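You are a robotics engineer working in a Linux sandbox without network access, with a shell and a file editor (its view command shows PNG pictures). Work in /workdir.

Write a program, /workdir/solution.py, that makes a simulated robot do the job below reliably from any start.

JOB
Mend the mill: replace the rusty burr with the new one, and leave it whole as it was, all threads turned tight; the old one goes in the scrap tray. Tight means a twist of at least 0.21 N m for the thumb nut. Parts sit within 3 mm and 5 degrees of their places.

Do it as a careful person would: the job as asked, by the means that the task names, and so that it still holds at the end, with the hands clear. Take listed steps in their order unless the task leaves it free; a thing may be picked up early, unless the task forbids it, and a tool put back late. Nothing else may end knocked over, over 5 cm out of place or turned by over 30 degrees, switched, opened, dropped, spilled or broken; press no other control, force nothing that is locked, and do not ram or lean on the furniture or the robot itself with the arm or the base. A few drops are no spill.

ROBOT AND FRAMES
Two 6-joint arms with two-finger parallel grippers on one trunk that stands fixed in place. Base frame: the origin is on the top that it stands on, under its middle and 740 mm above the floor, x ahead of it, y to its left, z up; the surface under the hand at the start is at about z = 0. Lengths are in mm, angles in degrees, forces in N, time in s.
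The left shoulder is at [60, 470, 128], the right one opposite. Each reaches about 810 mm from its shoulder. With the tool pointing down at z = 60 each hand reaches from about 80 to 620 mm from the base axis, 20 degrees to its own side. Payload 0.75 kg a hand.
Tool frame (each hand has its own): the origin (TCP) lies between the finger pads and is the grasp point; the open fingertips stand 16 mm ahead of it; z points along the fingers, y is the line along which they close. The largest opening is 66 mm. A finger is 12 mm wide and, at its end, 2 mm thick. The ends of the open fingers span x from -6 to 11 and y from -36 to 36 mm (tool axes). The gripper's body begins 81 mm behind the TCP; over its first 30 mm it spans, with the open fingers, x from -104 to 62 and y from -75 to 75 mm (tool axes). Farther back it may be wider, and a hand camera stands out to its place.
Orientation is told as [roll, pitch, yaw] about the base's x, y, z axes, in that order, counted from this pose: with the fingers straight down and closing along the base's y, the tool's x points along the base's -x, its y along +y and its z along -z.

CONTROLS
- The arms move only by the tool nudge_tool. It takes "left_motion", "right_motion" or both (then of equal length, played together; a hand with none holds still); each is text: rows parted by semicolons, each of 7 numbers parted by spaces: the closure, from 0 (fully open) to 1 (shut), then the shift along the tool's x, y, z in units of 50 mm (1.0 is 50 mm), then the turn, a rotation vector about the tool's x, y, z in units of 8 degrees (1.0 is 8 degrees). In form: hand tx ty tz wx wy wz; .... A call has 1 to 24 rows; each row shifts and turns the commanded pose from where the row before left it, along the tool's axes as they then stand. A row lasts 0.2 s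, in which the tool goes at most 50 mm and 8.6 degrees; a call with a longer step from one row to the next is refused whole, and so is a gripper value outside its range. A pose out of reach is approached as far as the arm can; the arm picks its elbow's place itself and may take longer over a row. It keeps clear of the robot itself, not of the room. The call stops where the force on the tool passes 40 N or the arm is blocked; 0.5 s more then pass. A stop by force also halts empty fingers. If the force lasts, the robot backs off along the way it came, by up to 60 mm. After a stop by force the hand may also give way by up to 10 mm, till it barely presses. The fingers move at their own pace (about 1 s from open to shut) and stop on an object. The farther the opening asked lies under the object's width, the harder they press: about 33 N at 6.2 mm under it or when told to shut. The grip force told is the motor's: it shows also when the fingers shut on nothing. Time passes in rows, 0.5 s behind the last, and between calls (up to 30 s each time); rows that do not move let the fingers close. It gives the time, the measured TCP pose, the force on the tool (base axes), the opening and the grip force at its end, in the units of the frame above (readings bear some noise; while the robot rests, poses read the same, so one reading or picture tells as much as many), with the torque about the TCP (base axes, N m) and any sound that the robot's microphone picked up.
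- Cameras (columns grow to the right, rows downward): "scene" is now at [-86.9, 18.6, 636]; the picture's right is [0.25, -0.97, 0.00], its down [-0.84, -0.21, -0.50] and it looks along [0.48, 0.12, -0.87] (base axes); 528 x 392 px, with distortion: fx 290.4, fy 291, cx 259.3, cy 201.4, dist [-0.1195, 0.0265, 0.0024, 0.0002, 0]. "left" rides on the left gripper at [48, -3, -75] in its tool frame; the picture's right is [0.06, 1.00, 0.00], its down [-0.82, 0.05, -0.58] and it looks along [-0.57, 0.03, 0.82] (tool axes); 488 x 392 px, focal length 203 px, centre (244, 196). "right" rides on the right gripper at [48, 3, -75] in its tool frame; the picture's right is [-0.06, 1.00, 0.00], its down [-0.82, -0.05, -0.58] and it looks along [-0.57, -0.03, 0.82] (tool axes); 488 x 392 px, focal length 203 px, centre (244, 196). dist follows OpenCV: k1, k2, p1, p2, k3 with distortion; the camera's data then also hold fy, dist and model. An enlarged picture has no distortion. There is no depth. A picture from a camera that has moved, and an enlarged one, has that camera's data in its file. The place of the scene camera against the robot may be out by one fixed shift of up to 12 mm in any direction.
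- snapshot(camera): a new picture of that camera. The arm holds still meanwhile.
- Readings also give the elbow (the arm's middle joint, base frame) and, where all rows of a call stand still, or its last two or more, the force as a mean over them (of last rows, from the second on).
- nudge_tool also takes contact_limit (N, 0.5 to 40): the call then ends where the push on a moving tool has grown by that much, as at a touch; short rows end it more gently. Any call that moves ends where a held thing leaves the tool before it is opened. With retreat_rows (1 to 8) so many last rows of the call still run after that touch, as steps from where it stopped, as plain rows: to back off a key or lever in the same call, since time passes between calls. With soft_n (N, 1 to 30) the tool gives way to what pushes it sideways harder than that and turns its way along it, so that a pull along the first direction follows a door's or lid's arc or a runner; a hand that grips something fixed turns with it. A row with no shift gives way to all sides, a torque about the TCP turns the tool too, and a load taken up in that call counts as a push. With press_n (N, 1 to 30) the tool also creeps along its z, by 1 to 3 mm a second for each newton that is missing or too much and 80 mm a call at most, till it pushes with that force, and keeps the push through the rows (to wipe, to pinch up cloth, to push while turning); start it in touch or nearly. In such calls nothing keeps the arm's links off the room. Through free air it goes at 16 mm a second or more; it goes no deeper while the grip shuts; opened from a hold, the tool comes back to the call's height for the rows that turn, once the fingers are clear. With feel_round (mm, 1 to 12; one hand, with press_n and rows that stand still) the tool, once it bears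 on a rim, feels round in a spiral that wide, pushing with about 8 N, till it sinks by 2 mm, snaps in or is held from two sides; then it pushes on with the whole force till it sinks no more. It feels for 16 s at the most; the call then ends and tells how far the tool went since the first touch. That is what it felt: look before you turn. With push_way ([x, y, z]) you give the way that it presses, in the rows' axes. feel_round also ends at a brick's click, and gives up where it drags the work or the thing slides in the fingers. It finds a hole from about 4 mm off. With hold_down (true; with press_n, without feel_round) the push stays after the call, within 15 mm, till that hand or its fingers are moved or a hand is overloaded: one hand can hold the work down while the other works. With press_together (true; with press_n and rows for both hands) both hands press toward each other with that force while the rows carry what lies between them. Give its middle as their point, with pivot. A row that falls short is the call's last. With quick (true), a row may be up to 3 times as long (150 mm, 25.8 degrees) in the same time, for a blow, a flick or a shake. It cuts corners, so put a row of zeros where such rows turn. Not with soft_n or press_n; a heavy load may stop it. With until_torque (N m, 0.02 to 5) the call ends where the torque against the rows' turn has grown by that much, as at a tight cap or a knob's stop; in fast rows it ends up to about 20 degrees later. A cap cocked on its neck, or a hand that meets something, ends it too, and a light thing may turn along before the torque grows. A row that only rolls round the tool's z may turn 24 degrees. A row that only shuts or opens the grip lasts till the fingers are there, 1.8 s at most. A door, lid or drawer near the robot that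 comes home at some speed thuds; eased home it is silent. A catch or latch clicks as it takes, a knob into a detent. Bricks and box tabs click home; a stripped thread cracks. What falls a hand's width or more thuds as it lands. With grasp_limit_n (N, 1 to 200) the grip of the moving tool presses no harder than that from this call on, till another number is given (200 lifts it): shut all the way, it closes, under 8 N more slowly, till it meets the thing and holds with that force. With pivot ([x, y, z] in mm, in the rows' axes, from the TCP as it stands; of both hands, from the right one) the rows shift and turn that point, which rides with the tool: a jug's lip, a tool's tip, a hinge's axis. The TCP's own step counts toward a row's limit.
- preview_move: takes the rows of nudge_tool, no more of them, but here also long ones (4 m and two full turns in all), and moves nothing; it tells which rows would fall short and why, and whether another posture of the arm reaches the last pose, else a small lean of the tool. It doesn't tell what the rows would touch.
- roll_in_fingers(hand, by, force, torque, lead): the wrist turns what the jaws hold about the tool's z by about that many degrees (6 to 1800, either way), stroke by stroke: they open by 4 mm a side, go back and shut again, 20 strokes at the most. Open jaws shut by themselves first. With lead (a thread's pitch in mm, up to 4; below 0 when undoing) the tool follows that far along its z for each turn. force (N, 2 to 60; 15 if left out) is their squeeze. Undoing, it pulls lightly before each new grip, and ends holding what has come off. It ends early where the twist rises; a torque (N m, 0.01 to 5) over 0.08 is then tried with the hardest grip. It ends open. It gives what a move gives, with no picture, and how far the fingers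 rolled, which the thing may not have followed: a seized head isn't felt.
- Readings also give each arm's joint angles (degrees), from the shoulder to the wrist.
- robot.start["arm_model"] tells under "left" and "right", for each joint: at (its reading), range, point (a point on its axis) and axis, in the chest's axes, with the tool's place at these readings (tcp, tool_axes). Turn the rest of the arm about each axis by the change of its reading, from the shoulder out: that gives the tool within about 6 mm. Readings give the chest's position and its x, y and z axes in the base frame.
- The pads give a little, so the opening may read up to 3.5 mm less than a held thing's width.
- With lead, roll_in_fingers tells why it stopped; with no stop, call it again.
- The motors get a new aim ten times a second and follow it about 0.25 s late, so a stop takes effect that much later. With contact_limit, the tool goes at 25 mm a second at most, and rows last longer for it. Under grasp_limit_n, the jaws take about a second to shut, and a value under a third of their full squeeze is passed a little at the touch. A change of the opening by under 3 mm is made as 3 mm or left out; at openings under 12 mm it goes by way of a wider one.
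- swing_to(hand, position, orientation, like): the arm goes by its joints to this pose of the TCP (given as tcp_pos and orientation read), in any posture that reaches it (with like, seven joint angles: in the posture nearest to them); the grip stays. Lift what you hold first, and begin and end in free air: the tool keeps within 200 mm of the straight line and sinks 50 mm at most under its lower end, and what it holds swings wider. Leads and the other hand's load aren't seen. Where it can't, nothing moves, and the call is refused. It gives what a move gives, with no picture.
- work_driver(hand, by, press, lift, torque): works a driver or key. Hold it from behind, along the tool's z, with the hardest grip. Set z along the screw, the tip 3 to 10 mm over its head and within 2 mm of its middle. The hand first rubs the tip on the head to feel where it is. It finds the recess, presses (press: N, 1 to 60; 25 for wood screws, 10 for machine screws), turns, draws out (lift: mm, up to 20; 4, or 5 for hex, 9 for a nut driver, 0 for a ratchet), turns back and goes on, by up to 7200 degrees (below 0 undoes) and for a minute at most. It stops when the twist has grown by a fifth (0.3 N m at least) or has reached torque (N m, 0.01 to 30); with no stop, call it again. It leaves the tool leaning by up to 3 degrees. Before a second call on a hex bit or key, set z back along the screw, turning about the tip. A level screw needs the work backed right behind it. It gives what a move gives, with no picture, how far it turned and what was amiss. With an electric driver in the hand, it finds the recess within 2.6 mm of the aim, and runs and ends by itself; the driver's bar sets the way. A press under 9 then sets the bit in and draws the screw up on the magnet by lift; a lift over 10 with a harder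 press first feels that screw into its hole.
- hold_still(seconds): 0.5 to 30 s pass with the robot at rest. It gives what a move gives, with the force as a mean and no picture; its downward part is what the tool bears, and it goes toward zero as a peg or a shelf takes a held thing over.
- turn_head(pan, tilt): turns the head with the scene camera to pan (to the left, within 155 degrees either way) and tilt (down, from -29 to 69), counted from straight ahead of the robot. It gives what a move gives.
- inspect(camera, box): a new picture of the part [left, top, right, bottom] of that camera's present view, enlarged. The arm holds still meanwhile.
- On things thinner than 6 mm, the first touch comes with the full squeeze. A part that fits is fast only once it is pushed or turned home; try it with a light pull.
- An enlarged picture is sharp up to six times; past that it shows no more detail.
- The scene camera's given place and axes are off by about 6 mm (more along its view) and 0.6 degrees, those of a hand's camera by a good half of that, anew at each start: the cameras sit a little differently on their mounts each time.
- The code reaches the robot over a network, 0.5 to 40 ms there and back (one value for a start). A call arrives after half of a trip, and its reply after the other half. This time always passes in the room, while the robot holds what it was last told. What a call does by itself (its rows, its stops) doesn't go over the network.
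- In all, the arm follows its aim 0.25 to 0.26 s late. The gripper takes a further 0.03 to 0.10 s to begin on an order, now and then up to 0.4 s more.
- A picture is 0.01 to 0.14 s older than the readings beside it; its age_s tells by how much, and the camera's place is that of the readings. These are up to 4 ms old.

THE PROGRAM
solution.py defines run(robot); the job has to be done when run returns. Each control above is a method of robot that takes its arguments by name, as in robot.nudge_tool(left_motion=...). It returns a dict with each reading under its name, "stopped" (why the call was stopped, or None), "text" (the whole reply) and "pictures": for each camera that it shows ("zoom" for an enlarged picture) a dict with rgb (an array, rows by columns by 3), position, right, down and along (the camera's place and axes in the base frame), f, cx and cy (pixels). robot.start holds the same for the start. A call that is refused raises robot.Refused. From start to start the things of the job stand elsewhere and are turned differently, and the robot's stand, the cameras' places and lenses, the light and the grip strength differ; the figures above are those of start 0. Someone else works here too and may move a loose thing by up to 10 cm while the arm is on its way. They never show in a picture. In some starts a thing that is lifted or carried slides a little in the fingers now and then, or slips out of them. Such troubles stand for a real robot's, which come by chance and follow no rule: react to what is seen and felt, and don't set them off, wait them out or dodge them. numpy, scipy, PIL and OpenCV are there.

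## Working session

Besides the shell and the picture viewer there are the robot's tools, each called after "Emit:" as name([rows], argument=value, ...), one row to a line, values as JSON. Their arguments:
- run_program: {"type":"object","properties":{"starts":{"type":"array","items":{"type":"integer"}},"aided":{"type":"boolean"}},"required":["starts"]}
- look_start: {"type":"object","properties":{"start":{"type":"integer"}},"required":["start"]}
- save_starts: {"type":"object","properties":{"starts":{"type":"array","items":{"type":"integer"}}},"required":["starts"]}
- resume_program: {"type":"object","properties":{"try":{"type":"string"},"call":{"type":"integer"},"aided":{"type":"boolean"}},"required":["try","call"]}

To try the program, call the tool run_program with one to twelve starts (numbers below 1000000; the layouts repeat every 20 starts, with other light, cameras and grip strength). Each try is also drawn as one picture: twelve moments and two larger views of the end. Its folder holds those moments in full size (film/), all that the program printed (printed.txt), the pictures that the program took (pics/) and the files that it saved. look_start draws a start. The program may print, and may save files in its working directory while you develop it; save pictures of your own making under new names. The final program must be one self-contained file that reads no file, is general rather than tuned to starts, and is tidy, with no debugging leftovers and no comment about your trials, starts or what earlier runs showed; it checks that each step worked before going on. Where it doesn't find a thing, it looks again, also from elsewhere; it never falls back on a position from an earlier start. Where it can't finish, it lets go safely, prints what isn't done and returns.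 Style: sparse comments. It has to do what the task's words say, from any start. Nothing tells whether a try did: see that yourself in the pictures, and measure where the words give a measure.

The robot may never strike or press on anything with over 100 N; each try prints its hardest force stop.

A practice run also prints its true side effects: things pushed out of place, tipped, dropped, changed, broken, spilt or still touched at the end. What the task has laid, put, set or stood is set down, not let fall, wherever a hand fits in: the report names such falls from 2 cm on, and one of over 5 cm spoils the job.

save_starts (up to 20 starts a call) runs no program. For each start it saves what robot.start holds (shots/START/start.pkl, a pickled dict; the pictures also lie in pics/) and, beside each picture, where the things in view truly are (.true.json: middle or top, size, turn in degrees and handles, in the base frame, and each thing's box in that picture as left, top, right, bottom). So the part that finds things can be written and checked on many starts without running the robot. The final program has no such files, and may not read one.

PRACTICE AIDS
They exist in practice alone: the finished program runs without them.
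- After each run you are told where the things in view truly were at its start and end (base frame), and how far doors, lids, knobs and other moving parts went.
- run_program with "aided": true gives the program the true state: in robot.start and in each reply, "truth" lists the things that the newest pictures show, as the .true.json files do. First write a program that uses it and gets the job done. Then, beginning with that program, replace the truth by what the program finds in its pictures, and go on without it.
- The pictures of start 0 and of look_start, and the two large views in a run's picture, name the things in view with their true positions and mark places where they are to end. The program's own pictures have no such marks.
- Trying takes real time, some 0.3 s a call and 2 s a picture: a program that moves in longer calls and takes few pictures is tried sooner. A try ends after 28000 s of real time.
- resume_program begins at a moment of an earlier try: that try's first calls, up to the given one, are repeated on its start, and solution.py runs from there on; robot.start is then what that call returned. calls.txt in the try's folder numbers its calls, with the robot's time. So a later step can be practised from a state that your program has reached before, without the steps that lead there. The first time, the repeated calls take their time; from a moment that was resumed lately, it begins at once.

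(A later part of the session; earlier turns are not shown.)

View /workdir/pics/all0.png

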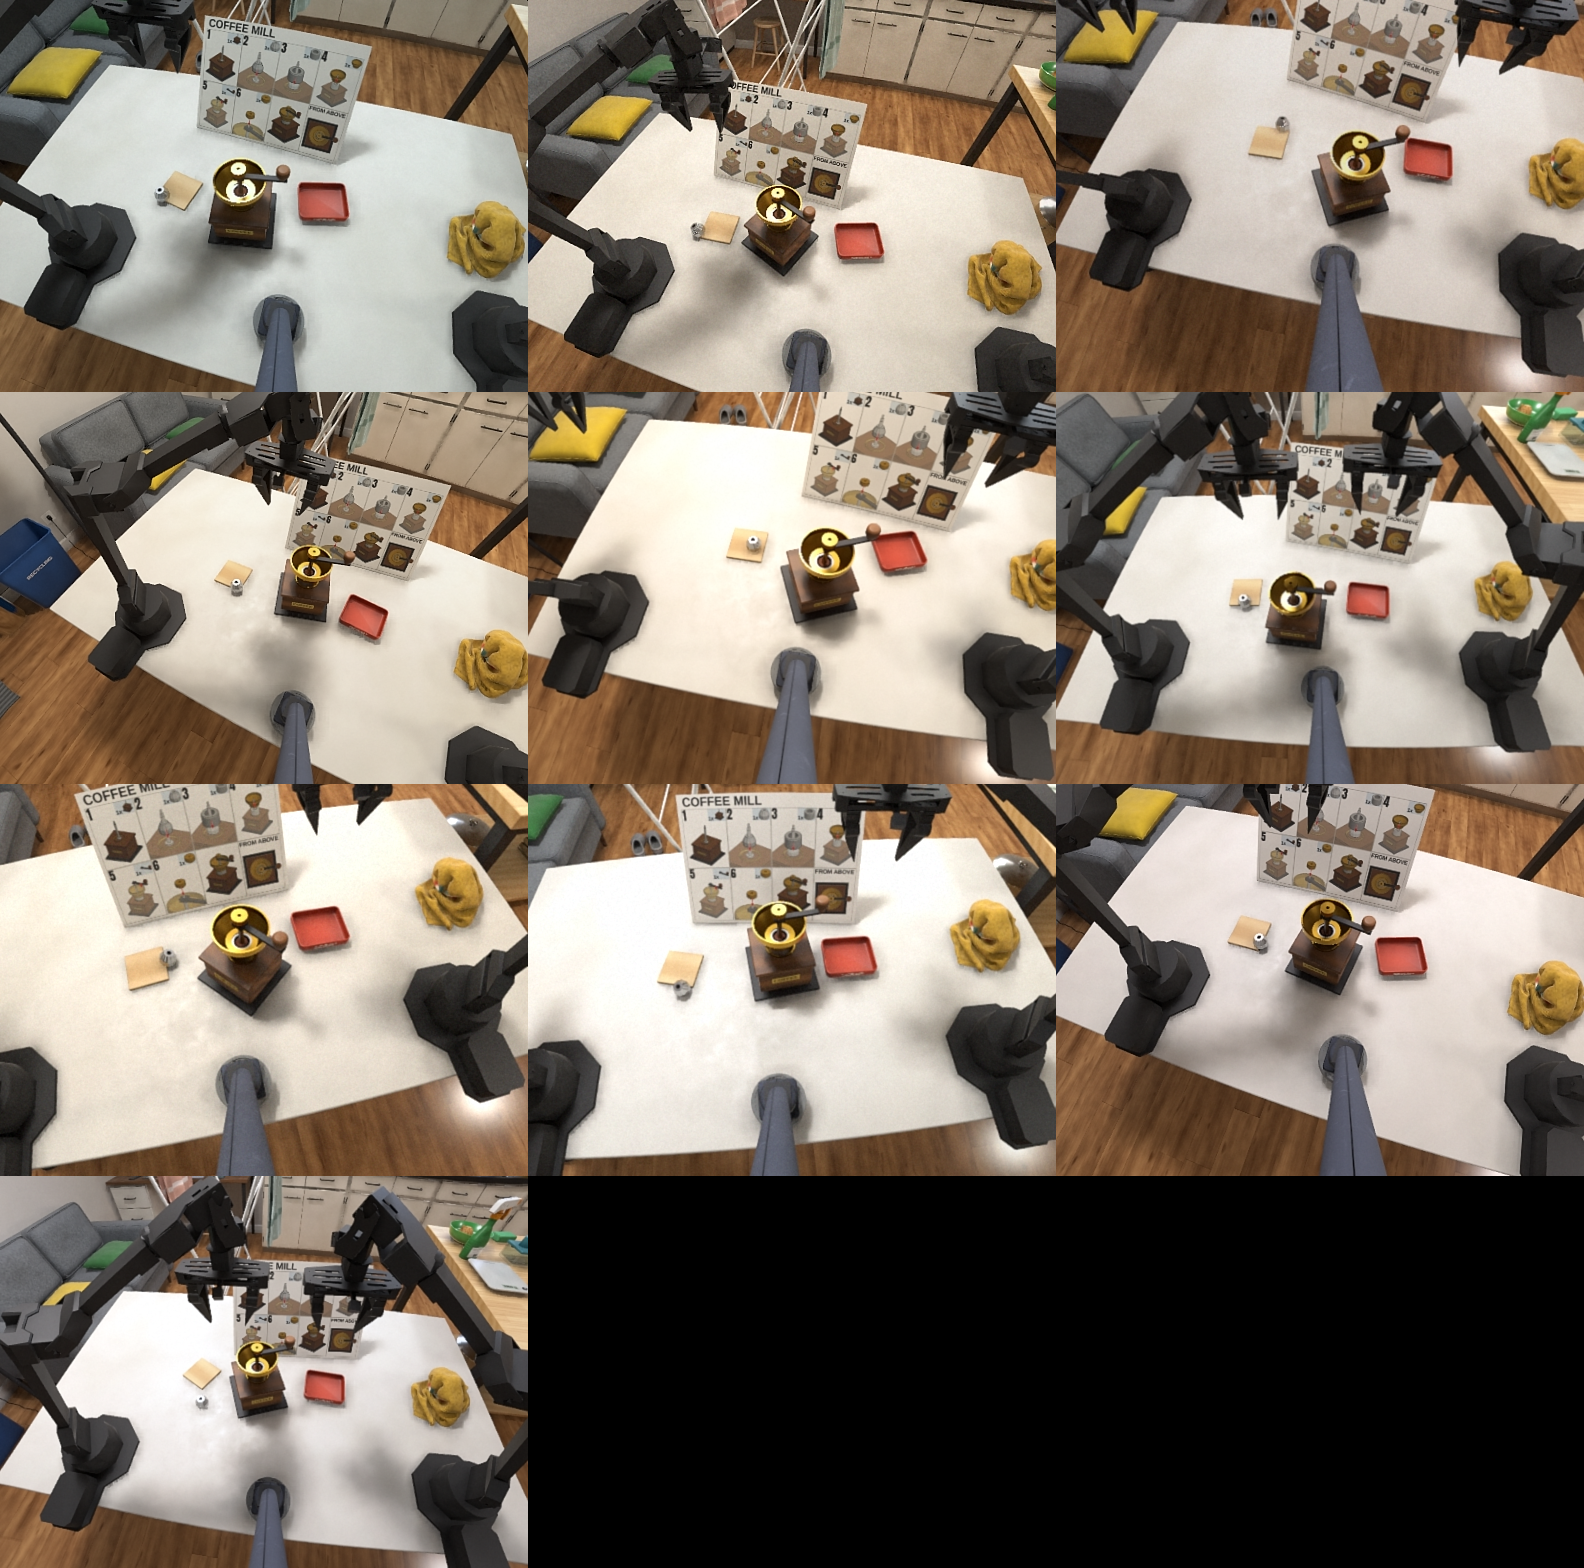

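View /workdir/pics/all10.png

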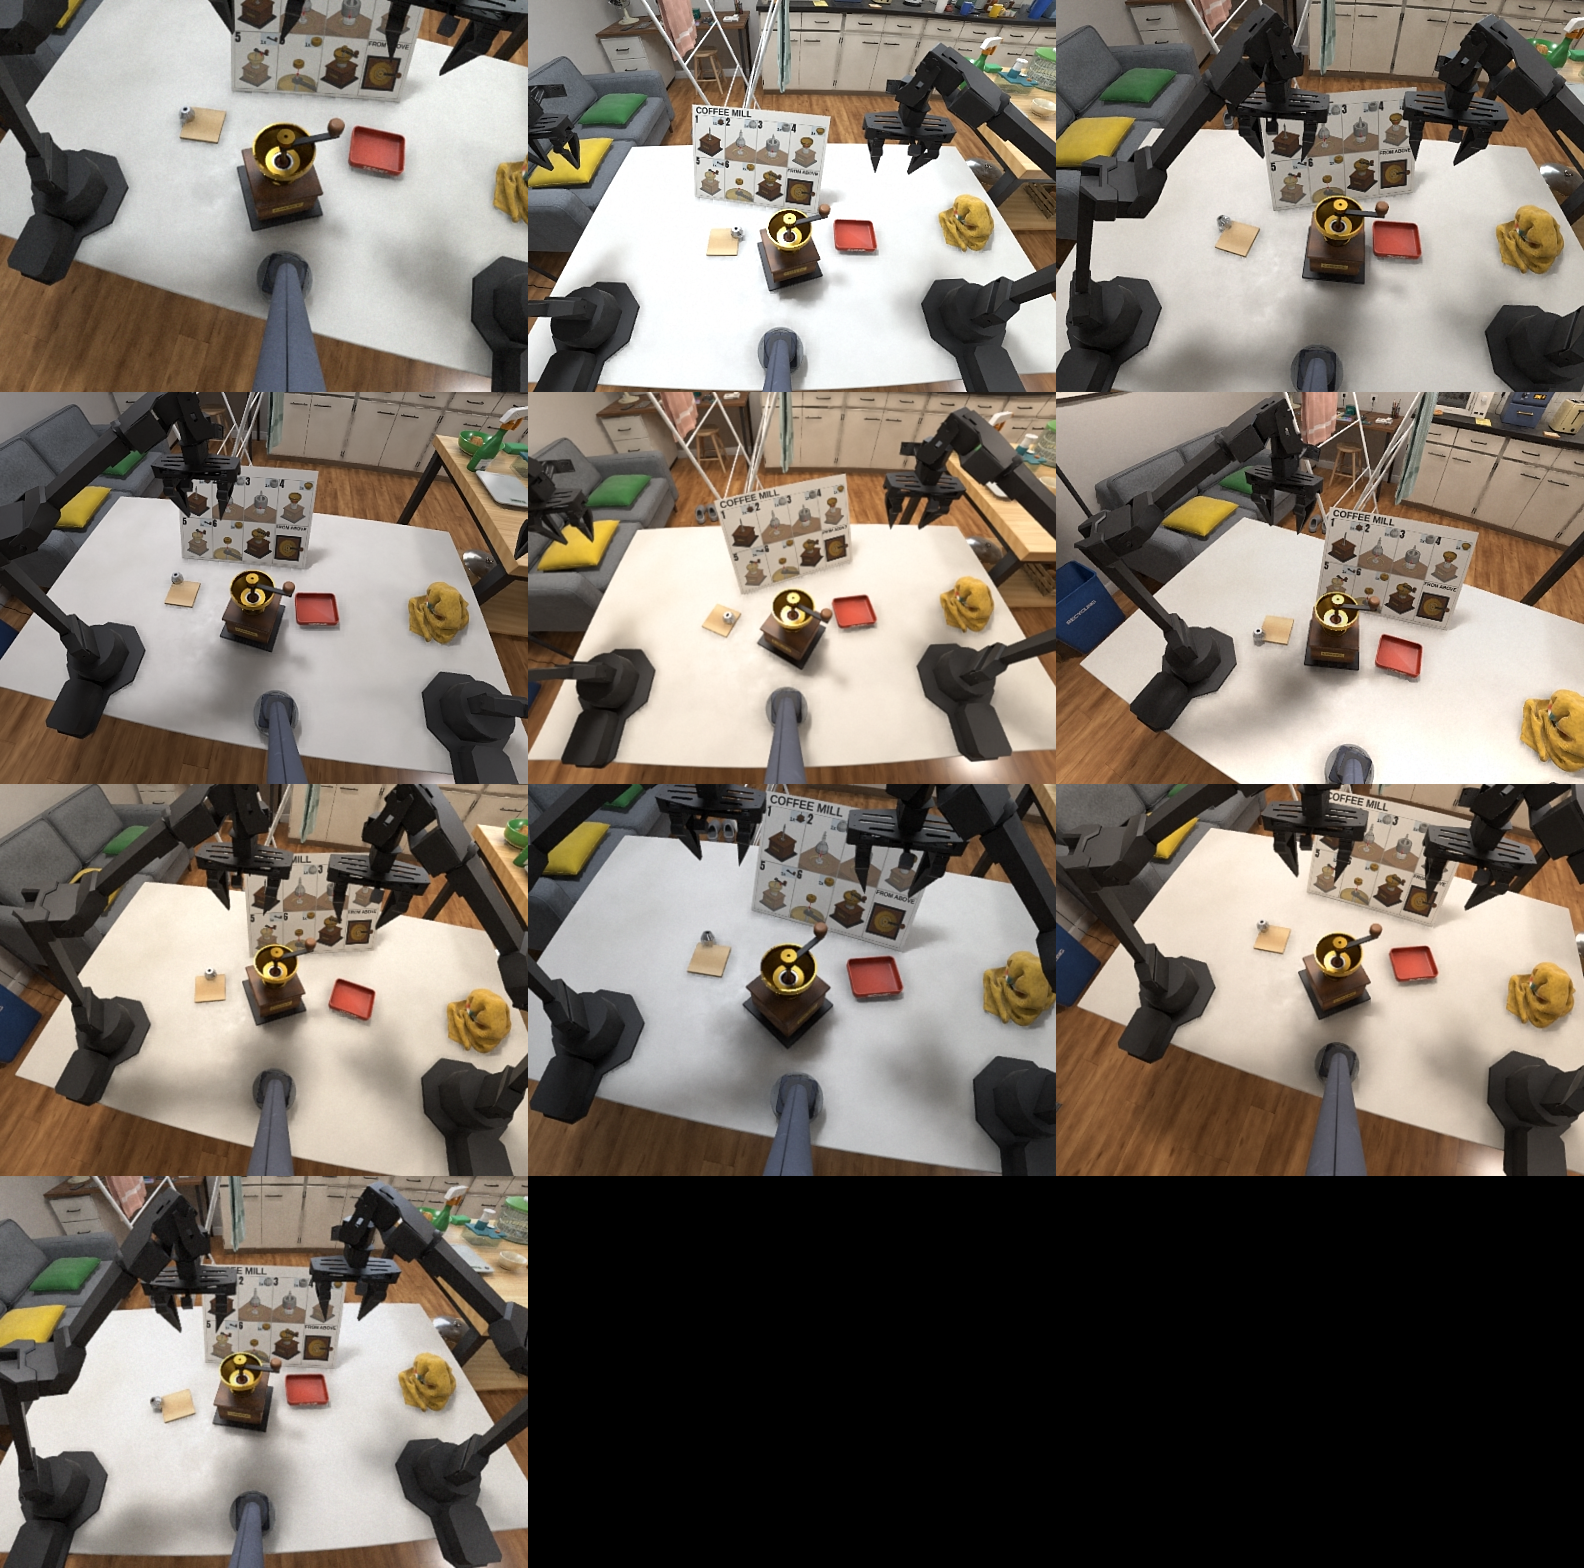

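```bash
cd /workdir; cat > solution.py <<'E'
import numpy as np
def run(robot):
    print(dir(robot))
    for box in ([190,10,380,170],[195,20,290,90],[270,30,380,110],[190,70,285,150],[265,85,360,165],[205,150,300,255],[215,155,270,205],[150,170,205,215],[290,170,360,230]):
        r=robot.inspect(camera='scene',box=box)
        print(r['text'])
        print({k:(v if k!='rgb' else v.shape) for k,v in r['pictures']['zoom'].items()})
    print(r.keys())
    print(r.get('truth'))
E
```

```text
(no output)
```

Emit:
run_program(starts=[0], aided=true)

```text
start 0: the program ran to its end; ended at 0 s after 9 calls; force stops 0; side effects: none; picture: runs/003_start0/film.png
truly, at the start (base frame, mm): coffee mill middle [216.0, 131.0, 99.0], turned -82.0 degrees; new burr middle [223.0, 348.0, 23.0], turned 4.0 degrees; ring burr middle [216.0, 131.0, 110.0], turned -82.0 degrees; bean hopper middle [216.0, 131.0, 145.0], turned -82.0 degrees; mill crank middle [222.0, 89.0, 196.0], turned -82.0 degrees; thumb nut middle [216.0, 131.0, 196.0], turned -82.0 degrees; rusty burr middle [216.0, 131.0, 111.0], turned -82.0 degrees; mill scrap top [301.0, -48.0, 4.0], turned -77.0 degrees; small yellow t-shirt middle [298.0, -461.0, 32.0], its own corners (two of the hem, then the upper outer ends) [[219.0, -465.0, 1.0], [291.0, -457.0, 1.0], [347.0, -559.0, 1.0], [243.0, -384.0, 1.0]], the middle of its top edge [382.0, -484.0, 5.0], 21% lying open; spare part board middle [252.0, 314.0, 5.0], turned -102.0 degrees; coffee mill leaflet middle [548.0, 131.0, 133.0], turned -95.0 degrees
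truly, at the end (base frame, mm): coffee mill middle [216.0, 131.0, 99.0], turned -82.0 degrees; new burr middle [223.0, 348.0, 23.0], turned 4.0 degrees; ring burr middle [216.0, 131.0, 110.0], turned -82.0 degrees; bean hopper middle [216.0, 131.0, 145.0], turned -82.0 degrees; mill crank middle [222.0, 89.0, 196.0], turned -82.0 degrees; thumb nut middle [216.0, 131.0, 196.0], turned -82.0 degrees; rusty burr middle [216.0, 131.0, 111.0], turned -82.0 degrees; mill scrap top [301.0, -48.0, 4.0], turned -77.0 degrees; small yellow t-shirt middle [298.0, -461.0, 32.0], its own corners (two of the hem, then the upper outer ends) [[219.0, -465.0, 1.0], [291.0, -457.0, 1.0], [347.0, -559.0, 1.0], [243.0, -384.0, 1.0]], the middle of its top edge [382.0, -484.0, 5.0], 21% lying open; spare part board middle [252.0, 314.0, 5.0], turned -102.0 degrees; coffee mill leaflet middle [548.0, 131.0, 133.0], turned -95.0 degrees
([ 0.4838,  0.1227, -0.8665]), 'f': 2267.3, 'cx': 395.8, 'cy': 364.4, 'age_s': 0.038, 'rgb': (393, 528, 3)}
8.57 times; it has an f, cx and cy of its own
{'position': array([-86.9,  18.6, 636. ]), 'right': array([ 0.2458, -0.9693,  0.    ]), 'down': array([-0.8399, -0.213 , -0.4991]), 'along': array([ 0.4838,  0.1227, -0.8665]), 'f': 2489.3, 'cx': 975.0, 'cy': 274.8, 'age_s': 0.015, 'rgb': (393, 528, 3)}
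6.45 times; it has an f, cx and cy of its own
{'position': array([-86.9,  18.6, 636. ]), 'right': array([ 0.2458, -0.9693,  0.    ]), 'down': array([-0.8399, -0.213 , -0.4991]), 'along': array([ 0.4838,  0.1227, -0.8665]), 'f': 1872.9, 'cx': -165.2, 'cy': 206.1, 'age_s': 0.045, 'rgb': (393, 528, 3)}
dict_keys(['stopped', 'text', '6.45 times; it has an f, cx and cy of its own', 'truth', 'pictures'])
[{'name': 'coffee mill', 'centre': [216.0, 131.0, 99.0], 'size': [150.0, 150.0, 198.0], 'yaw': -82.0, 'tilt': 0, 'foot_top_z': [0.0, 198.0]}, {'name': 'new burr', 'centre': [223.0, 348.0, 23.0], 'size': [38.0, 36.0, 28.0], 'yaw': 4.0, 'tilt': 0, 'foot_top_z': [9.0, 37.0]}, {'name': 'ring burr', 'centre': [216.0, 131.0, 110.0], 'size': [54.0, 54.0, 34.0], 'yaw': -82.0, 'tilt': 0, 'foot_top_z': [93.0, 127.0]}, {'name': 'bean hopper', 'centre': [216.0, 131.0, 145.0], 'size': [104.0, 104.0, 51.0], 'yaw': -82.0, 'tilt': 0, 'foot_top_z': [119.0, 170.0]}, {'name': 'mill crank', 'centre': [222.0, 89.0, 196.0], 'size': [105.0, 26.0, 36.0], 'yaw': -82.0, 'tilt': 0, 'foot_top_z': [178.0, 214.0]}, {'name': 'thumb nut', 'centre': [216.0, 131.0, 196.0], 'size': [28.0, 27.0, 16.0], 'yaw': -82.0, 'tilt': 0, 'foot_top_z': [188.0, 204.0]}, {'name': 'rusty burr', 'centre': [216.0, 131.0, 111.0], 'size': [38.0, 36.0, 28.0], 'yaw': -82.0, 'tilt': 0, 'foot_top_z': [97.0, 125.0]}, {'name': 'mill scrap', 'top': [301.0, -48.0, 4.0], 'size': [114.0, 94.0], 'yaw': -77.0}, {'name': 'small yellow t-shirt', 'centre': [298.0, -461.0, 32.0], 'corners': [[197.0, -410.0, 4.0], [345.0, -578.0, 8.0], [397.0, -505.0, 2.0], [227.0, -361.0, 3.0]], 'top_z': 111.0, 'own_corners': [[219.0, -465.0, 1.0], [291.0, -457.0, 1.0], [347.0, -559.0, 1.0], [243.0, -384.0, 1.0]], 'lies_open': 0.21, 'neck': [382.0, -484.0, 5.0]},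 {'name': 'spare part board', 'centre': [252.0, 314.0, 5.0], 'size': [90.0, 90.0, 9.0], 'yaw': -102.0, 'tilt': 0, 'foot_top_z': [0.0, 9.0]}, {'name': 'coffee mill leaflet', 'centre': [548.0, 131.0, 133.0], 'size': [420.0, 193.0, 265.0], 'yaw': -95.0, 'tilt': 0, 'foot_top_z': [0.0, 265.0]}]
```

```bash
cd /workdir; ls -R runs/003_start0; cat runs/003_start0/calls.txt; head -c 600 runs/003_start0/printed.txt; cat > mont.py <<'E'
import sys,cv2,numpy as np
def mont(files,out,cols=3,scale=1.0,label=True):
    ims=[cv2.imread(f) if isinstance(f,str) else f for f in files]
    ims=[cv2.resize(i,None,fx=scale,fy=scale,interpolation=cv2.INTER_AREA if scale<1 else cv2.INTER_CUBIC) for i in ims]
    h=max(i.shape[0] for i in ims);w=max(i.shape[1] for i in ims)
    rows=(len(ims)+cols-1)//cols
    M=np.zeros((rows*h,cols*w,3),np.uint8)
    for k,i in enumerate(ims):
        if label and isinstance(files[k],str): cv2.putText(i,files[k].split('/')[-1][:-4],(3,14),0,0.5,(255,0,255),1)
        M[k//cols*h:k//cols*h+i.shape[0],k%cols*w:k%cols*w+i.shape[1]]=i
    cv2.imwrite(out,M)
if __name__=='__main__':
    mont(sys.argv[3:],'pics/m.png',int(sys.argv[1]),float(sys.argv[2]))
E
python3 mont.py 3 1 runs/003_start0/pics/*zoom*.png
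```

```text
runs/003_start0:
calls.txt
film
film.png
pics
printed.txt
solution.py

runs/003_start0/film:
00_0s.png
01_0s.png
02_0s.png
03_0s.png
04_0s.png
05_0s.png
06_0s.png
07_0s.png
08_0s.png
09_0s.png
10_0s.png
11_0s.png

runs/003_start0/pics:
000_left.json
000_left.png
000_right.json
000_right.png
000_scene.json
000_scene.png
001_zoom.json
001_zoom.png
002_zoom.json
002_zoom.png
003_zoom.json
003_zoom.png
004_zoom.json
004_zoom.png
005_zoom.json
005_zoom.png
006_zoom.json
006_zoom.png
007_zoom.json
007_zoom.png
008_zoom.json
008_zoom.png
009_zoom.json
009_zoom.png
1 0.0 s inspect
2 0.0 s inspect
3 0.1 s inspect
4 0.1 s inspect
5 0.1 s inspect
6 0.1 s inspect
7 0.1 s inspect
8 0.2 s inspect
9 0.2 s inspect
['Refused', '__class__', '__delattr__', '__dict__', '__dir__', '__doc__', '__eq__', '__firstlineno__', '__format__', '__ge__', '__getattr__', '__getattribute__', '__getstate__', '__gt__', '__hash__', '__init__', '__init_subclass__', '__le__', '__lt__', '__module__', '__ne__', '__new__', '__reduce__', '__reduce_ex__', '__repr__', '__setattr__', '__sizeof__', '__static_attributes__', '__str__', '__subclasshook__', '__weakref__', '_answer', '_n', 'start']
2.24 times; it has an f, cx and cy of its own
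{'position': array([-86.9,  18.6, 636. ]), 'right': array([ 0.2458, -0.9693,  0.    ]), 'down': a
```

View /workdir/pics/m.png

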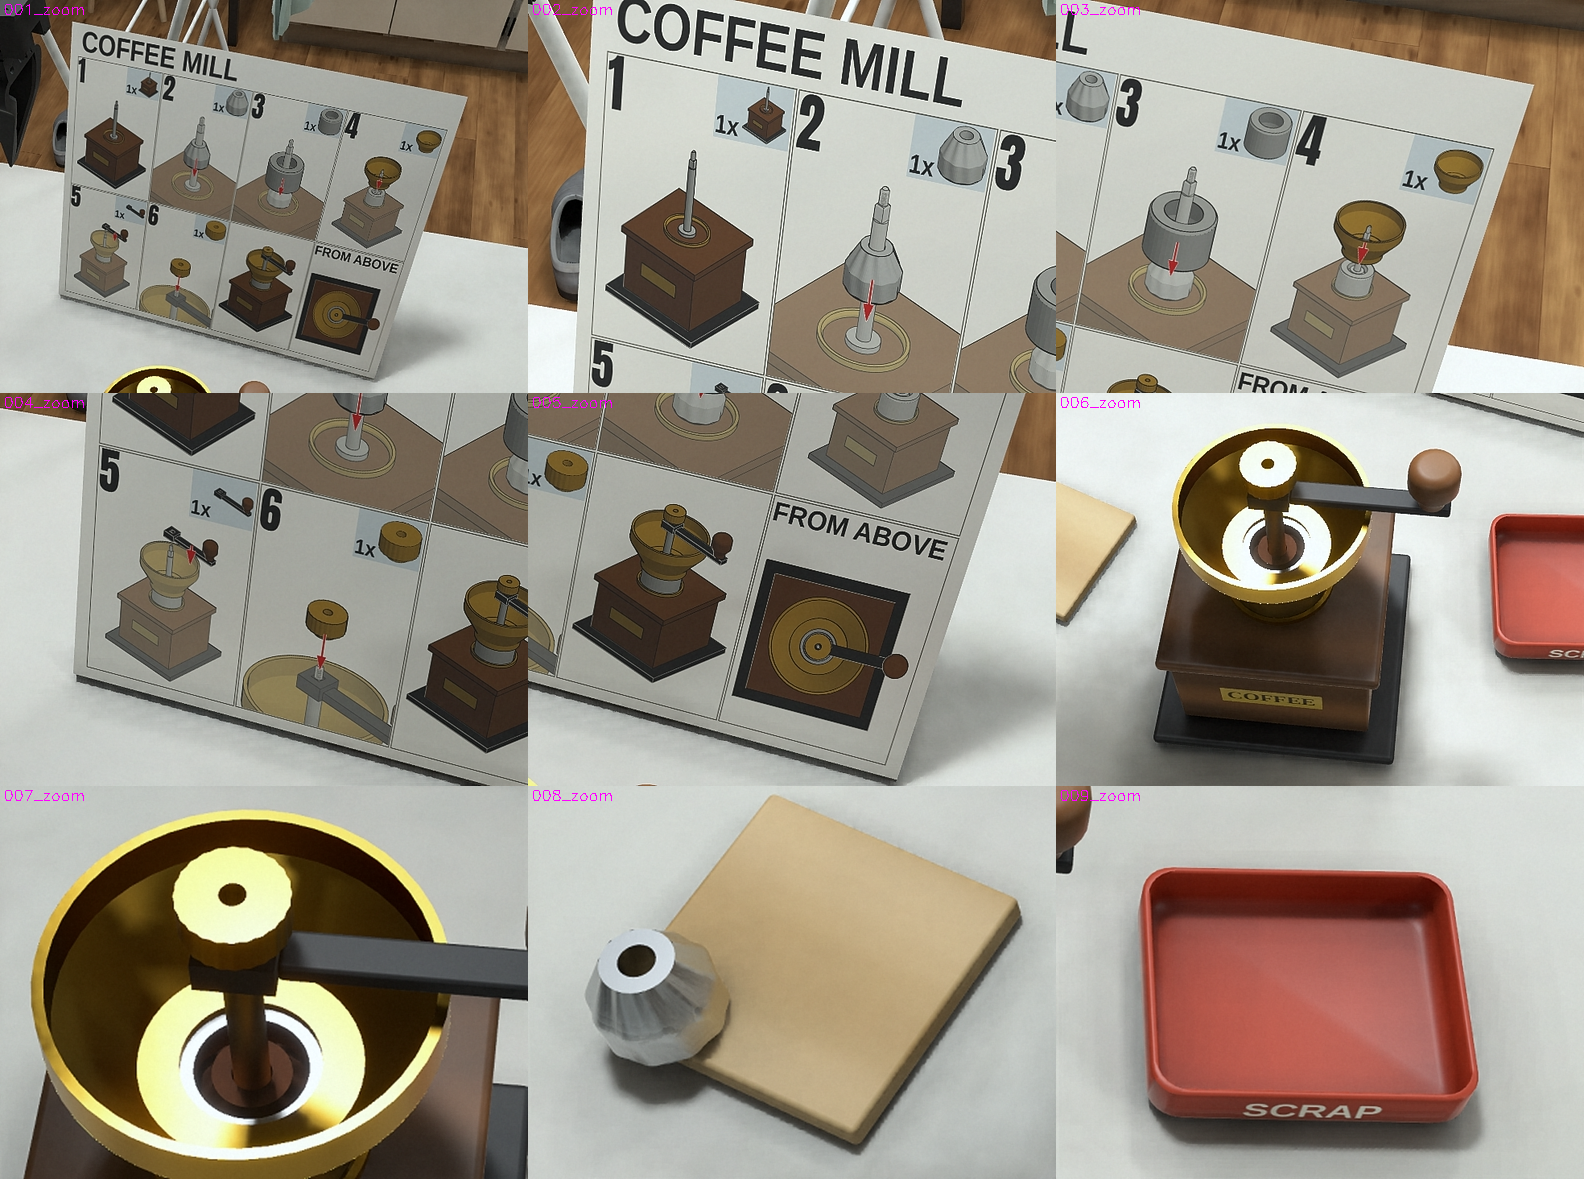

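```bash
cd /workdir; mkdir -p exp; cat > exp/base.py <<'E'
import numpy as np, cv2, pickle, time
from scipy.spatial.transform import Rotation as Rot
np.set_printoptions(precision=2,suppress=True,linewidth=200)
R0=np.diag([-1.,1,-1])
def rpy2R(o): return Rot.from_euler('xyz',o,degrees=True).as_matrix()@R0
def R2rpy(R): return Rot.from_matrix(R@R0).as_euler('xyz',degrees=True)
def pose(r,h): return np.array(r[h+'_tcp_pos'],float),rpy2R(r[h+'_orientation'])
def rows_to(p,R,p1,R1,c,step=25,turn=6,n=None):
    rv=Rot.from_matrix(R.T@R1).as_rotvec(degrees=True)
    n=n or int(max(1,np.ceil(np.linalg.norm(p1-p)/step),np.ceil(np.linalg.norm(rv)/turn)))
    out=[]
    for k in range(n):
        Rk=R@Rot.from_rotvec(rv*k/n,degrees=True).as_matrix()
        out.append([c,*(Rk.T@(p1-p)/n/50),*(rv/n/8)])
    return out
def fmt(rows): return '; '.join(' '.join('%.5f'%v for v in r) for r in rows)
def show(r,h,tag=''):
    print(tag,r['time_s'],r[h+'_tcp_pos'],r[h+'_orientation'],'F',r[h+'_contact_force'],'T',r[h+'_ft_torque'],'w',r[h+'_gripper_width'],r[h+'_gripper_force'],'q',r[h+'_joint angles'],r['stopped'])
E
cat > exp/e1.py <<'E'
def run(robot):
    r=robot.start; h='left'
    show(r,h)
    t=time.time()
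    r=robot.nudge_tool(left_motion='0 0 0 0 0 0 0'); print(r['text']); print(r['pictures'].keys(),time.time()-t)
    for k in range(3):
        r=robot.nudge_tool(left_motion='0 0 0 0 0 0 0'); show(r,h,'zero')
    p,R=pose(r,h)
    tgt=np.array([230,200,280.])
    r=robot.nudge_tool(left_motion=fmt(rows_to(p,R,tgt,R0,0))); show(r,h,'go')
    r=robot.hold_still(seconds=1); show(r,h,'hold')
    for k in range(2):
        r=robot.nudge_tool(left_motion='0 0 0 0 0 0 0'); show(r,h,'zero')
    for d in ([1,0,0],[-1,0,0],[0,1,0],[0,-1,0],[0,0,1],[0,0,-1]):
        for k in range(6):
            r=robot.nudge_tool(left_motion=fmt([[0,*(np.array(d)/50),0,0,0]])); show(r,h,str(d))
    print(time.time()-t)
    print(robot.preview_move(left_motion='0 0 -8 0 0 0 0')['text'])
E
cat exp/base.py exp/e1.py > solution.py
```

```text
(no output)
```

Emit:
run_program(starts=[0])

```text
start 0: the program ran to its end; ended at 34 s after 45 calls; force stops 0; side effects: none; picture: runs/004_start0/film.png
truly, at the start (base frame, mm): coffee mill middle [216.0, 131.0, 99.0], turned -82.0 degrees; new burr middle [223.0, 348.0, 23.0], turned 4.0 degrees; ring burr middle [216.0, 131.0, 110.0], turned -82.0 degrees; bean hopper middle [216.0, 131.0, 145.0], turned -82.0 degrees; mill crank middle [222.0, 89.0, 196.0], turned -82.0 degrees; thumb nut middle [216.0, 131.0, 196.0], turned -82.0 degrees; rusty burr middle [216.0, 131.0, 111.0], turned -82.0 degrees; mill scrap top [301.0, -48.0, 4.0], turned -77.0 degrees; small yellow t-shirt middle [298.0, -461.0, 32.0], its own corners (two of the hem, then the upper outer ends) [[219.0, -465.0, 1.0], [291.0, -457.0, 1.0], [347.0, -559.0, 1.0], [243.0, -384.0, 1.0]], the middle of its top edge [382.0, -484.0, 5.0], 21%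 lying open; spare part board middle [252.0, 314.0, 5.0], turned -102.0 degrees; coffee mill leaflet middle [548.0, 131.0, 133.0], turned -95.0 degrees
truly, at the end (base frame, mm): coffee mill middle [216.0, 131.0, 99.0], turned -82.0 degrees; new burr middle [223.0, 348.0, 23.0], turned 4.0 degrees; ring burr middle [216.0, 131.0, 110.0], turned -82.0 degrees; bean hopper middle [216.0, 131.0, 145.0], turned -82.0 degrees; mill crank middle [222.0, 89.0, 196.0], turned -82.0 degrees; thumb nut middle [216.0, 131.0, 196.0], turned -82.0 degrees; rusty burr middle [216.0, 131.0, 111.0], turned -82.0 degrees; mill scrap top [301.0, -48.0, 4.0], turned -77.0 degrees; small yellow t-shirt middle [298.0, -461.0, 32.0], its own corners (two of the hem, then the upper outer ends) [[219.0, -465.0, 1.0], [291.0, -457.0, 1.0], [347.0, -559.0, 1.0], [243.0, -384.0, 1.0]], the middle of its top edge [382.0, -484.0, 5.0], 21% lying open; spare part board middle [252.0, 314.0, 5.0], turned -102.0 degrees; scrap tray middle [301.0, -48.0, 12.0], turned -77.0 degrees; coffee mill leaflet middle [548.0, 131.0, 133.0], turned -95.0 degrees
[0.5, 0.0, -0.1] F [0.2, 0.7, -1.2] T [0.01, 0.09, 0.0] w 66.0 0.1 q [57.9, -7.1, 0.0, 88.5, -0.3, 99.1, 57.6] None
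[0, -1, 0] 24.2 [229.4, 202.2, 278.7] [0.5, 0.0, -0.1] F [-0.9, 2.7, -0.8] T [0.17, 0.19, -0.01] w 66.0 0.1 q [57.9, -7.1, 0.0, 88.5, -0.3, 99.1, 57.7] None
[0, -1, 0] 24.9 [229.1, 201.9, 278.7] [0.5, 0.0, -0.1] F [-3.9, 4.7, -2.1] T [0.15, 0.15, -0.02] w 66.0 0.0 q [57.9, -7.1, 0.0, 88.5, -0.3, 99.1, 57.7] None
[0, 0, 1] 25.7 [228.7, 200.9, 278.6] [0.3, -0.1, -0.1] F [-1.6, 3.3, -1.4] T [0.18, 0.18, 0.0] w 66.0 0.0 q [58.1, -7.1, 0.0, 88.4, -0.3, 98.9, 57.8] None
[0, 0, 1] 26.4 [229.0, 200.4, 278.5] [0.2, -0.2, -0.1] F [-0.2, 0.7, 0.5] T [0.16, 0.19, 0.0] w 66.0 0.1 q [58.1, -7.1, 0.0, 88.4, -0.3, 98.7, 57.9] None
[0, 0, 1] 27.1 [229.3, 199.9, 278.3] [0.0, -0.3, -0.1] F [1.9, -2.6, 3.1] T [0.19, 0.18, 0.0] w 66.0 0.0 q [58.1, -7.1, 0.0, 88.5, -0.3, 98.5, 57.9] None
[0, 0, 1] 27.9 [229.3, 199.9, 277.7] [0.1, -0.3, -0.1] F [1.0, -2.4, 4.1] T [0.19, 0.17, 0.0] w 66.0 0.1 q [58.1, -7.1, 0.0, 88.6, -0.3, 98.5, 57.9] None
[0, 0, 1] 28.6 [229.5, 199.6, 276.7] [0.1, -0.3, -0.1] F [0.5, -2.5, 3.3] T [0.26, 0.19, 0.01] w 66.0 0.2 q [58.1, -7.1, 0.0, 88.8, -0.3, 98.3, 57.9] None
[0, 0, 1] 29.3 [229.4, 199.8, 276.1] [0.1, -0.3, -0.1] F [1.0, -2.1, 3.2] T [0.18, 0.17, -0.02] w 66.0 0.1 q [58.1, -7.1, 0.0, 89.0, -0.3, 98.1, 57.9] None
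[0, 0, -1] 30.0 [229.4, 199.8, 276.0] [0.2, -0.3, -0.1] F [2.0, -2.8, 4.2] T [0.2, 0.18, -0.01] w 66.0 0.0 q [58.1, -7.1, 0.0, 89.0, -0.3, 98.1, 57.9] None
[0, 0, -1] 30.7 [229.4, 199.8, 275.9] [0.2, -0.3, -0.1] F [-0.3, -0.6, 1.5] T [-0.02, 0.04, -0.01] w 66.0 0.0 q [58.1, -7.1, 0.0, 89.0, -0.3, 98.1, 57.9] None
[0, 0, -1] 31.5 [229.0, 199.6, 275.9] [0.2, -0.3, -0.1] F [-0.1, 0.8, -1.1] T [-0.21, -0.09, -0.06] w 66.0 0.0 q [58.2, -7.1, 0.0, 89.0, -0.3, 98.1, 57.9] None
[0, 0, -1] 32.2 [228.4, 200.4, 275.8] [0.4, -0.1, -0.1] F [-1.6, 3.9, -4.7] T [-0.24, -0.09, -0.04] w 66.0 0.0 q [58.2, -7.1, 0.0, 89.0, -0.3, 98.4, 58.0] None
[0, 0, -1] 32.9 [228.4, 200.4, 277.6] [0.3, -0.2, -0.1] F [-2.7, 4.0, -4.5] T [-0.22, -0.13, -0.04] w 66.0 0.2 q [58.2, -7.1, 0.0, 88.7, -0.3, 98.7, 58.0] None
[0, 0, -1] 33.6 [228.6, 200.4, 278.4] [0.3, -0.2, -0.1] F [-1.7, 4.1, -5.8] T [-0.23, -0.11, 0.0] w 66.0 0.0 q [58.2, -7.1, 0.0, 88.5, -0.3, 98.9, 58.0] None
25.375741004943848
left hand would fall short: row 1 (row 1: joint 5 at its end (1 is at the shoulder); short by 209.0 mm and 0.0 degrees; no clear posture reaches the last pose from here)
```

```bash
cd /workdir; cat runs/004*/printed.txt; ls runs/004*/pics | head
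```

```text
 0.0 [300.7, 291.6, 352.9] [0.5, 0.6, -0.1] F [0.1, -0.2, -0.2] T [0.0, 0.02, 0.01] w 66.0 0.1 q [36.6, -6.1, 0.0, 72.5, 0.0, 114.4, 36.4] None
time_s: 0.7
left_tcp_pos: [300.7, 291.6, 352.9]
left_orientation: [0.5, 0.6, -0.1]
left_contact_force: [-0.5, 0.1, -0.2]
left_mean force: [-0.12, 0.06, 0.19]
left_ft_torque: [-0.09, -0.09, -0.04]
left_gripper_width: 66.0
left_gripper_force: 0.0
left_joint angles: [36.6, -6.1, 0.0, 72.5, 0.0, 114.4, 36.4]
left_elbow: [82.0, 453.9, 433.0]
right_tcp_pos: [300.9, -470.0, 325.2]
right_orientation: [0.0, 0.7, 0.1]
right_contact_force: [-1.5, -0.4, -2.6]
right_mean force: [-1.01, 0.24, -1.4]
right_ft_torque: [0.0, -0.17, -0.01]
right_gripper_width: 66.0
right_gripper_force: 0.0
right_joint angles: [0.0, -19.1, 0.0, 90.9, 0.0, 108.9, -0.2]
right_elbow: [18.0, -470.1, 431.0]
left joints allow a turn about the tool's z of: [210.0, -130.0]
chest position: [0.0, 0.1, 127.9]
chest axes: [[1.0, 0.0, 0.0], [0.0, 1.0, 0.0], [0.0, 0.0, 1.0]]
head pan, tilt: [14.2, 60.1]
dict_keys([]) 0.5622069835662842
zero 1.5 [300.7, 291.6, 352.9] [0.5, 0.6, -0.1] F [0.4, 0.7, -0.7] T [-0.07, -0.11, -0.05] w 66.0 0.0 q [36.6, -6.1, 0.0, 72.5, 0.0, 114.4, 36.4] None
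zero 2.2 [300.7, 291.6, 352.9] [0.5, 0.6, -0.1] F [-0.3, 0.0, -0.1] T [-0.11, -0.12, -0.01] w 66.0 0.0 q [36.6, -6.1, 0.0, 72.5, 0.0, 114.4, 36.4] None
zero 2.9 [300.7, 291.6, 352.9] [0.5, 0.6, -0.1] F [0.0, -0.3, -0.5] T [-0.06, -0.07, 0.01] w 66.0 0.2 q [36.6, -6.1, 0.0, 72.5, 0.0, 114.4, 36.4] None
go 4.6 [230.5, 199.3, 284.7] [-0.2, -0.2, -0.2] F [0.7, -0.1, 3.9] T [0.18, 0.13, 0.0] w 66.0 0.1 q [57.8, -6.8, 0.0, 86.9, 0.0, 99.7, 57.6] None
hold 6.2 [230.5, 199.2, 284.1] [-0.1, -0.1, -0.1] F [0.5, -0.3, 2.0] T [0.19, 0.16, -0.02] w 66.0 0.0 q [57.8, -6.8, 0.0, 87.0, 0.0, 99.6, 57.6] None
zero 6.9 [230.5, 199.2, 284.0] [-0.1, -0.1, -0.1] F [0.2, 0.2, 2.8] T [0.19, 0.17, -0.02] w 66.0 0.1 q [57.8, -6.7, 0.0, 87.0, 0.0, 99.6, 57.6] None
zero 7.6 [230.5, 199.2, 283.8] [-0.1, -0.1, -0.1] F [0.0, 0.5, 2.6] T [0.18, 0.15, -0.03] w 66.0 0.0 q [57.8, -6.7, 0.0, 87.0, 0.0, 99.6, 57.6] None
[1, 0, 0] 8.3 [230.1, 198.8, 283.1] [-0.1, -0.1, -0.1] F [0.4, -1.3, 3.8] T [0.21, 0.19, 0.0] w 66.0 0.0 q [58.0, -6.7, 0.0, 87.2, 0.0, 99.5, 57.8] None
[1, 0, 0] 9.1 [228.5, 198.4, 280.9] [0.2, -0.2, -0.2] F [2.7, -3.5, 3.2] T [0.17, 0.19, -0.03] w 66.0 0.1 q [58.3, -6.8, 0.0, 87.6, -0.2, 99.3, 58.1] None
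[1, 0, 0] 9.8 [228.0, 198.3, 280.6] [0.3, -0.1, -0.1] F [3.0, -3.3, 4.2] T [0.09, 0.13, -0.04] w 66.0 0.0 q [58.4, -6.8, 0.0, 87.7, -0.2, 99.3, 58.1] None
[1, 0, 0] 10.5 [227.5, 199.2, 278.0] [0.5, 0.0, -0.1] F [2.7, -5.1, 3.8] T [0.22, 0.18, -0.04] w 66.0 0.0 q [58.4, -6.8, 0.0, 88.2, -0.2, 99.1, 58.2] None
[1, 0, 0] 11.2 [226.3, 199.0, 277.3] [0.7, 0.1, -0.1] F [4.2, -5.8, 3.0] T [0.08, 0.1, -0.05] w 66.0 0.0 q [58.6, -6.8, 0.0, 88.3, -0.2, 99.1, 58.4] None
[1, 0, 0] 11.9 [226.2, 198.9, 277.3] [0.7, 0.1, -0.1] F [3.8, -6.0, 3.7] T [0.07, 0.11, -0.03] w 66.0 0.1 q [58.7, -6.8, 0.0, 88.4, -0.2, 99.1, 58.4] None
[-1, 0, 0] 12.7 [226.1, 199.0, 277.2] [0.7, 0.1, -0.1] F [2.9, -5.6, 4.5] T [0.09, 0.09, -0.04] w 66.0 0.1 q [58.7, -6.8, 0.0, 88.4, -0.2, 99.1, 58.4] None
[-1, 0, 0] 13.4 [226.0, 199.0, 277.3] [0.7, 0.1, -0.1] F [2.7, -3.2, 1.0] T [0.07, 0.1, -0.01] w 66.0 0.0 q [58.7, -6.8, 0.0, 88.4, -0.2, 99.1, 58.5] None
[-1, 0, 0] 14.1 [226.0, 199.0, 277.3] [0.7, 0.1, -0.1] F [2.0, -3.7, 1.1] T [0.08, 0.09, -0.01] w 66.0 0.0 q [58.7, -6.8, 0.0, 88.4, -0.2, 99.1, 58.5] None
[-1, 0, 0] 14.8 [226.6, 199.2, 277.4] [0.6, 0.1, 0.0] F [-2.4, 2.7, -4.5] T [-0.18, -0.06, -0.01] w 66.0 0.1 q [58.6, -6.8, 0.0, 88.4, -0.2, 99.1, 58.5] None
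[-1, 0, 0] 15.6 [227.2, 199.5, 277.7] [0.6, 0.1, 0.0] F [-1.0, 0.3, -1.7] T [-0.02, 0.09, 0.03] w 66.0 0.1 q [58.4, -6.8, 0.0, 88.3, -0.2, 99.1, 58.3] None
[-1, 0, 0] 16.3 [228.2, 199.9, 277.9] [0.6, 0.0, 0.0] F [-2.4, 3.5, -4.2] T [-0.01, 0.06, -0.03] w 66.0 0.1 q [58.2, -6.8, 0.0, 88.3, -0.2, 99.1, 58.1] None
[0, 1, 0] 17.0 [229.0, 200.1, 278.2] [0.5, 0.0, 0.0] F [-1.3, 1.1, -3.5] T [-0.04, 0.03, 0.05] w 66.0 0.0 q [58.1, -6.8, 0.0, 88.2, -0.2, 99.1, 58.0] None
[0, 1, 0] 17.7 [230.1, 200.7, 278.2] [0.5, 0.0, 0.0] F [0.0, 0.2, -1.5] T [-0.04, 0.01, 0.01] w 66.0 0.0 q [57.9, -6.8, 0.0, 88.2, -0.2, 99.1, 57.8] None
[0, 1, 0] 18.4 [230.4, 201.0, 278.2] [0.5, 0.0, 0.0] F [3.4, -4.8, 3.5] T [0.09, 0.13, 0.02] w 66.0 0.1 q [57.8, -6.8, 0.0, 88.2, -0.2, 99.1, 57.7] None
[0, 1, 0] 19.2 [230.5, 201.0, 278.1] [0.5, 0.0, 0.0] F [3.2, -5.1, 3.6] T [0.09, 0.07, 0.02] w 66.0 0.1 q [57.8, -6.8, 0.0, 88.2, -0.2, 99.1, 57.7] None
[0, 1, 0] 19.9 [231.1, 201.4, 278.2] [0.5, 0.0, 0.0] F [3.7, -5.6, 2.6] T [-0.08, 0.02, 0.01] w 66.0 0.0 q [57.7, -6.8, 0.0, 88.2, -0.2, 99.1, 57.6] None
[0, 1, 0] 20.6 [230.6, 202.7, 278.5] [0.5, 0.0, 0.0] F [4.1, -5.8, 4.1] T [-0.05, 0.03, 0.0] w 66.0 0.0 q [57.6, -7.1, 0.0, 88.4, -0.2, 99.1, 57.5] None
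[0, -1, 0] 21.3 [230.5, 202.8, 278.5] [0.5, 0.0, 0.0] F [3.7, -5.9, 3.2] T [0.04, 0.08, 0.02] w 66.0 0.1 q [57.6, -7.1, 0.0, 88.5, -0.2, 99.1, 57.5] None
[0, -1, 0] 22.1 [230.5, 202.9, 278.4] [0.5, 0.0, 0.0] F [3.1, -5.5, 4.0] T [0.08, 0.09, 0.01] w 66.0 0.1 q [57.6, -7.1, 0.0, 88.5, -0.2, 99.1, 57.5] None
[0, -1, 0] 22.8 [230.1, 202.8, 278.5] [0.5, 0.0, -0.1] F [1.4, -1.0, 0.2] T [0.04, 0.08, -0.04] w 66.0 0.0 q [57.7, -7.1, 0.0, 88.5, -0.2, 99.1, 57.5] None
[0, -1, 0] 23.5 [229.4, 202.2, 278.6] [0.5, 0.0, -0.1] F [0.2, 0.7, -1.2] T [0.01, 0.09, 0.0] w 66.0 0.1 q [57.9, -7.1, 0.0, 88.5, -0.3, 99.1, 57.6] None
[0, -1, 0] 24.2 [229.4, 202.2, 278.7] [0.5, 0.0, -0.1] F [-0.9, 2.7, -0.8] T [0.17, 0.19, -0.01] w 66.0 0.1 q [57.9, -7.1, 0.0, 88.5, -0.3, 99.1, 57.7] None
[0, -1, 0] 24.9 [229.1, 201.9, 278.7] [0.5, 0.0, -0.1] F [-3.9, 4.7, -2.1] T [0.15, 0.15, -0.02] w 66.0 0.0 q [57.9, -7.1, 0.0, 88.5, -0.3, 99.1, 57.7] None
[0, 0, 1] 25.7 [228.7, 200.9, 278.6] [0.3, -0.1, -0.1] F [-1.6, 3.3, -1.4] T [0.18, 0.18, 0.0] w 66.0 0.0 q [58.1, -7.1, 0.0, 88.4, -0.3, 98.9, 57.8] None
[0, 0, 1] 26.4 [229.0, 200.4, 278.5] [0.2, -0.2, -0.1] F [-0.2, 0.7, 0.5] T [0.16, 0.19, 0.0] w 66.0 0.1 q [58.1, -7.1, 0.0, 88.4, -0.3, 98.7, 57.9] None
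[0, 0, 1] 27.1 [229.3, 199.9, 278.3] [0.0, -0.3, -0.1] F [1.9, -2.6, 3.1] T [0.19, 0.18, 0.0] w 66.0 0.0 q [58.1, -7.1, 0.0, 88.5, -0.3, 98.5, 57.9] None
[0, 0, 1] 27.9 [229.3, 199.9, 277.7] [0.1, -0.3, -0.1] F [1.0, -2.4, 4.1] T [0.19, 0.17, 0.0] w 66.0 0.1 q [58.1, -7.1, 0.0, 88.6, -0.3, 98.5, 57.9] None
[0, 0, 1] 28.6 [229.5, 199.6, 276.7] [0.1, -0.3, -0.1] F [0.5, -2.5, 3.3] T [0.26, 0.19, 0.01] w 66.0 0.2 q [58.1, -7.1, 0.0, 88.8, -0.3, 98.3, 57.9] None
[0, 0, 1] 29.3 [229.4, 199.8, 276.1] [0.1, -0.3, -0.1] F [1.0, -2.1, 3.2] T [0.18, 0.17, -0.02] w 66.0 0.1 q [58.1, -7.1, 0.0, 89.0, -0.3, 98.1, 57.9] None
[0, 0, -1] 30.0 [229.4, 199.8, 276.0] [0.2, -0.3, -0.1] F [2.0, -2.8, 4.2] T [0.2, 0.18, -0.01] w 66.0 0.0 q [58.1, -7.1, 0.0, 89.0, -0.3, 98.1, 57.9] None
[0, 0, -1] 30.7 [229.4, 199.8, 275.9] [0.2, -0.3, -0.1] F [-0.3, -0.6, 1.5] T [-0.02, 0.04, -0.01] w 66.0 0.0 q [58.1, -7.1, 0.0, 89.0, -0.3, 98.1, 57.9] None
[0, 0, -1] 31.5 [229.0, 199.6, 275.9] [0.2, -0.3, -0.1] F [-0.1, 0.8, -1.1] T [-0.21, -0.09, -0.06] w 66.0 0.0 q [58.2, -7.1, 0.0, 89.0, -0.3, 98.1, 57.9] None
[0, 0, -1] 32.2 [228.4, 200.4, 275.8] [0.4, -0.1, -0.1] F [-1.6, 3.9, -4.7] T [-0.24, -0.09, -0.04] w 66.0 0.0 q [58.2, -7.1, 0.0, 89.0, -0.3, 98.4, 58.0] None
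[0, 0, -1] 32.9 [228.4, 200.4, 277.6] [0.3, -0.2, -0.1] F [-2.7, 4.0, -4.5] T [-0.22, -0.13, -0.04] w 66.0 0.2 q [58.2, -7.1, 0.0, 88.7, -0.3, 98.7, 58.0] None
[0, 0, -1] 33.6 [228.6, 200.4, 278.4] [0.3, -0.2, -0.1] F [-1.7, 4.1, -5.8] T [-0.23, -0.11, 0.0] w 66.0 0.0 q [58.2, -7.1, 0.0, 88.5, -0.3, 98.9, 58.0] None
25.375741004943848
left hand would fall short: row 1 (row 1: joint 5 at its end (1 is at the shoulder); short by 209.0 mm and 0.0 degrees; no clear posture reaches the last pose from here)
000_left.json
000_left.png
000_right.json
000_right.png
000_scene.json
000_scene.png
```

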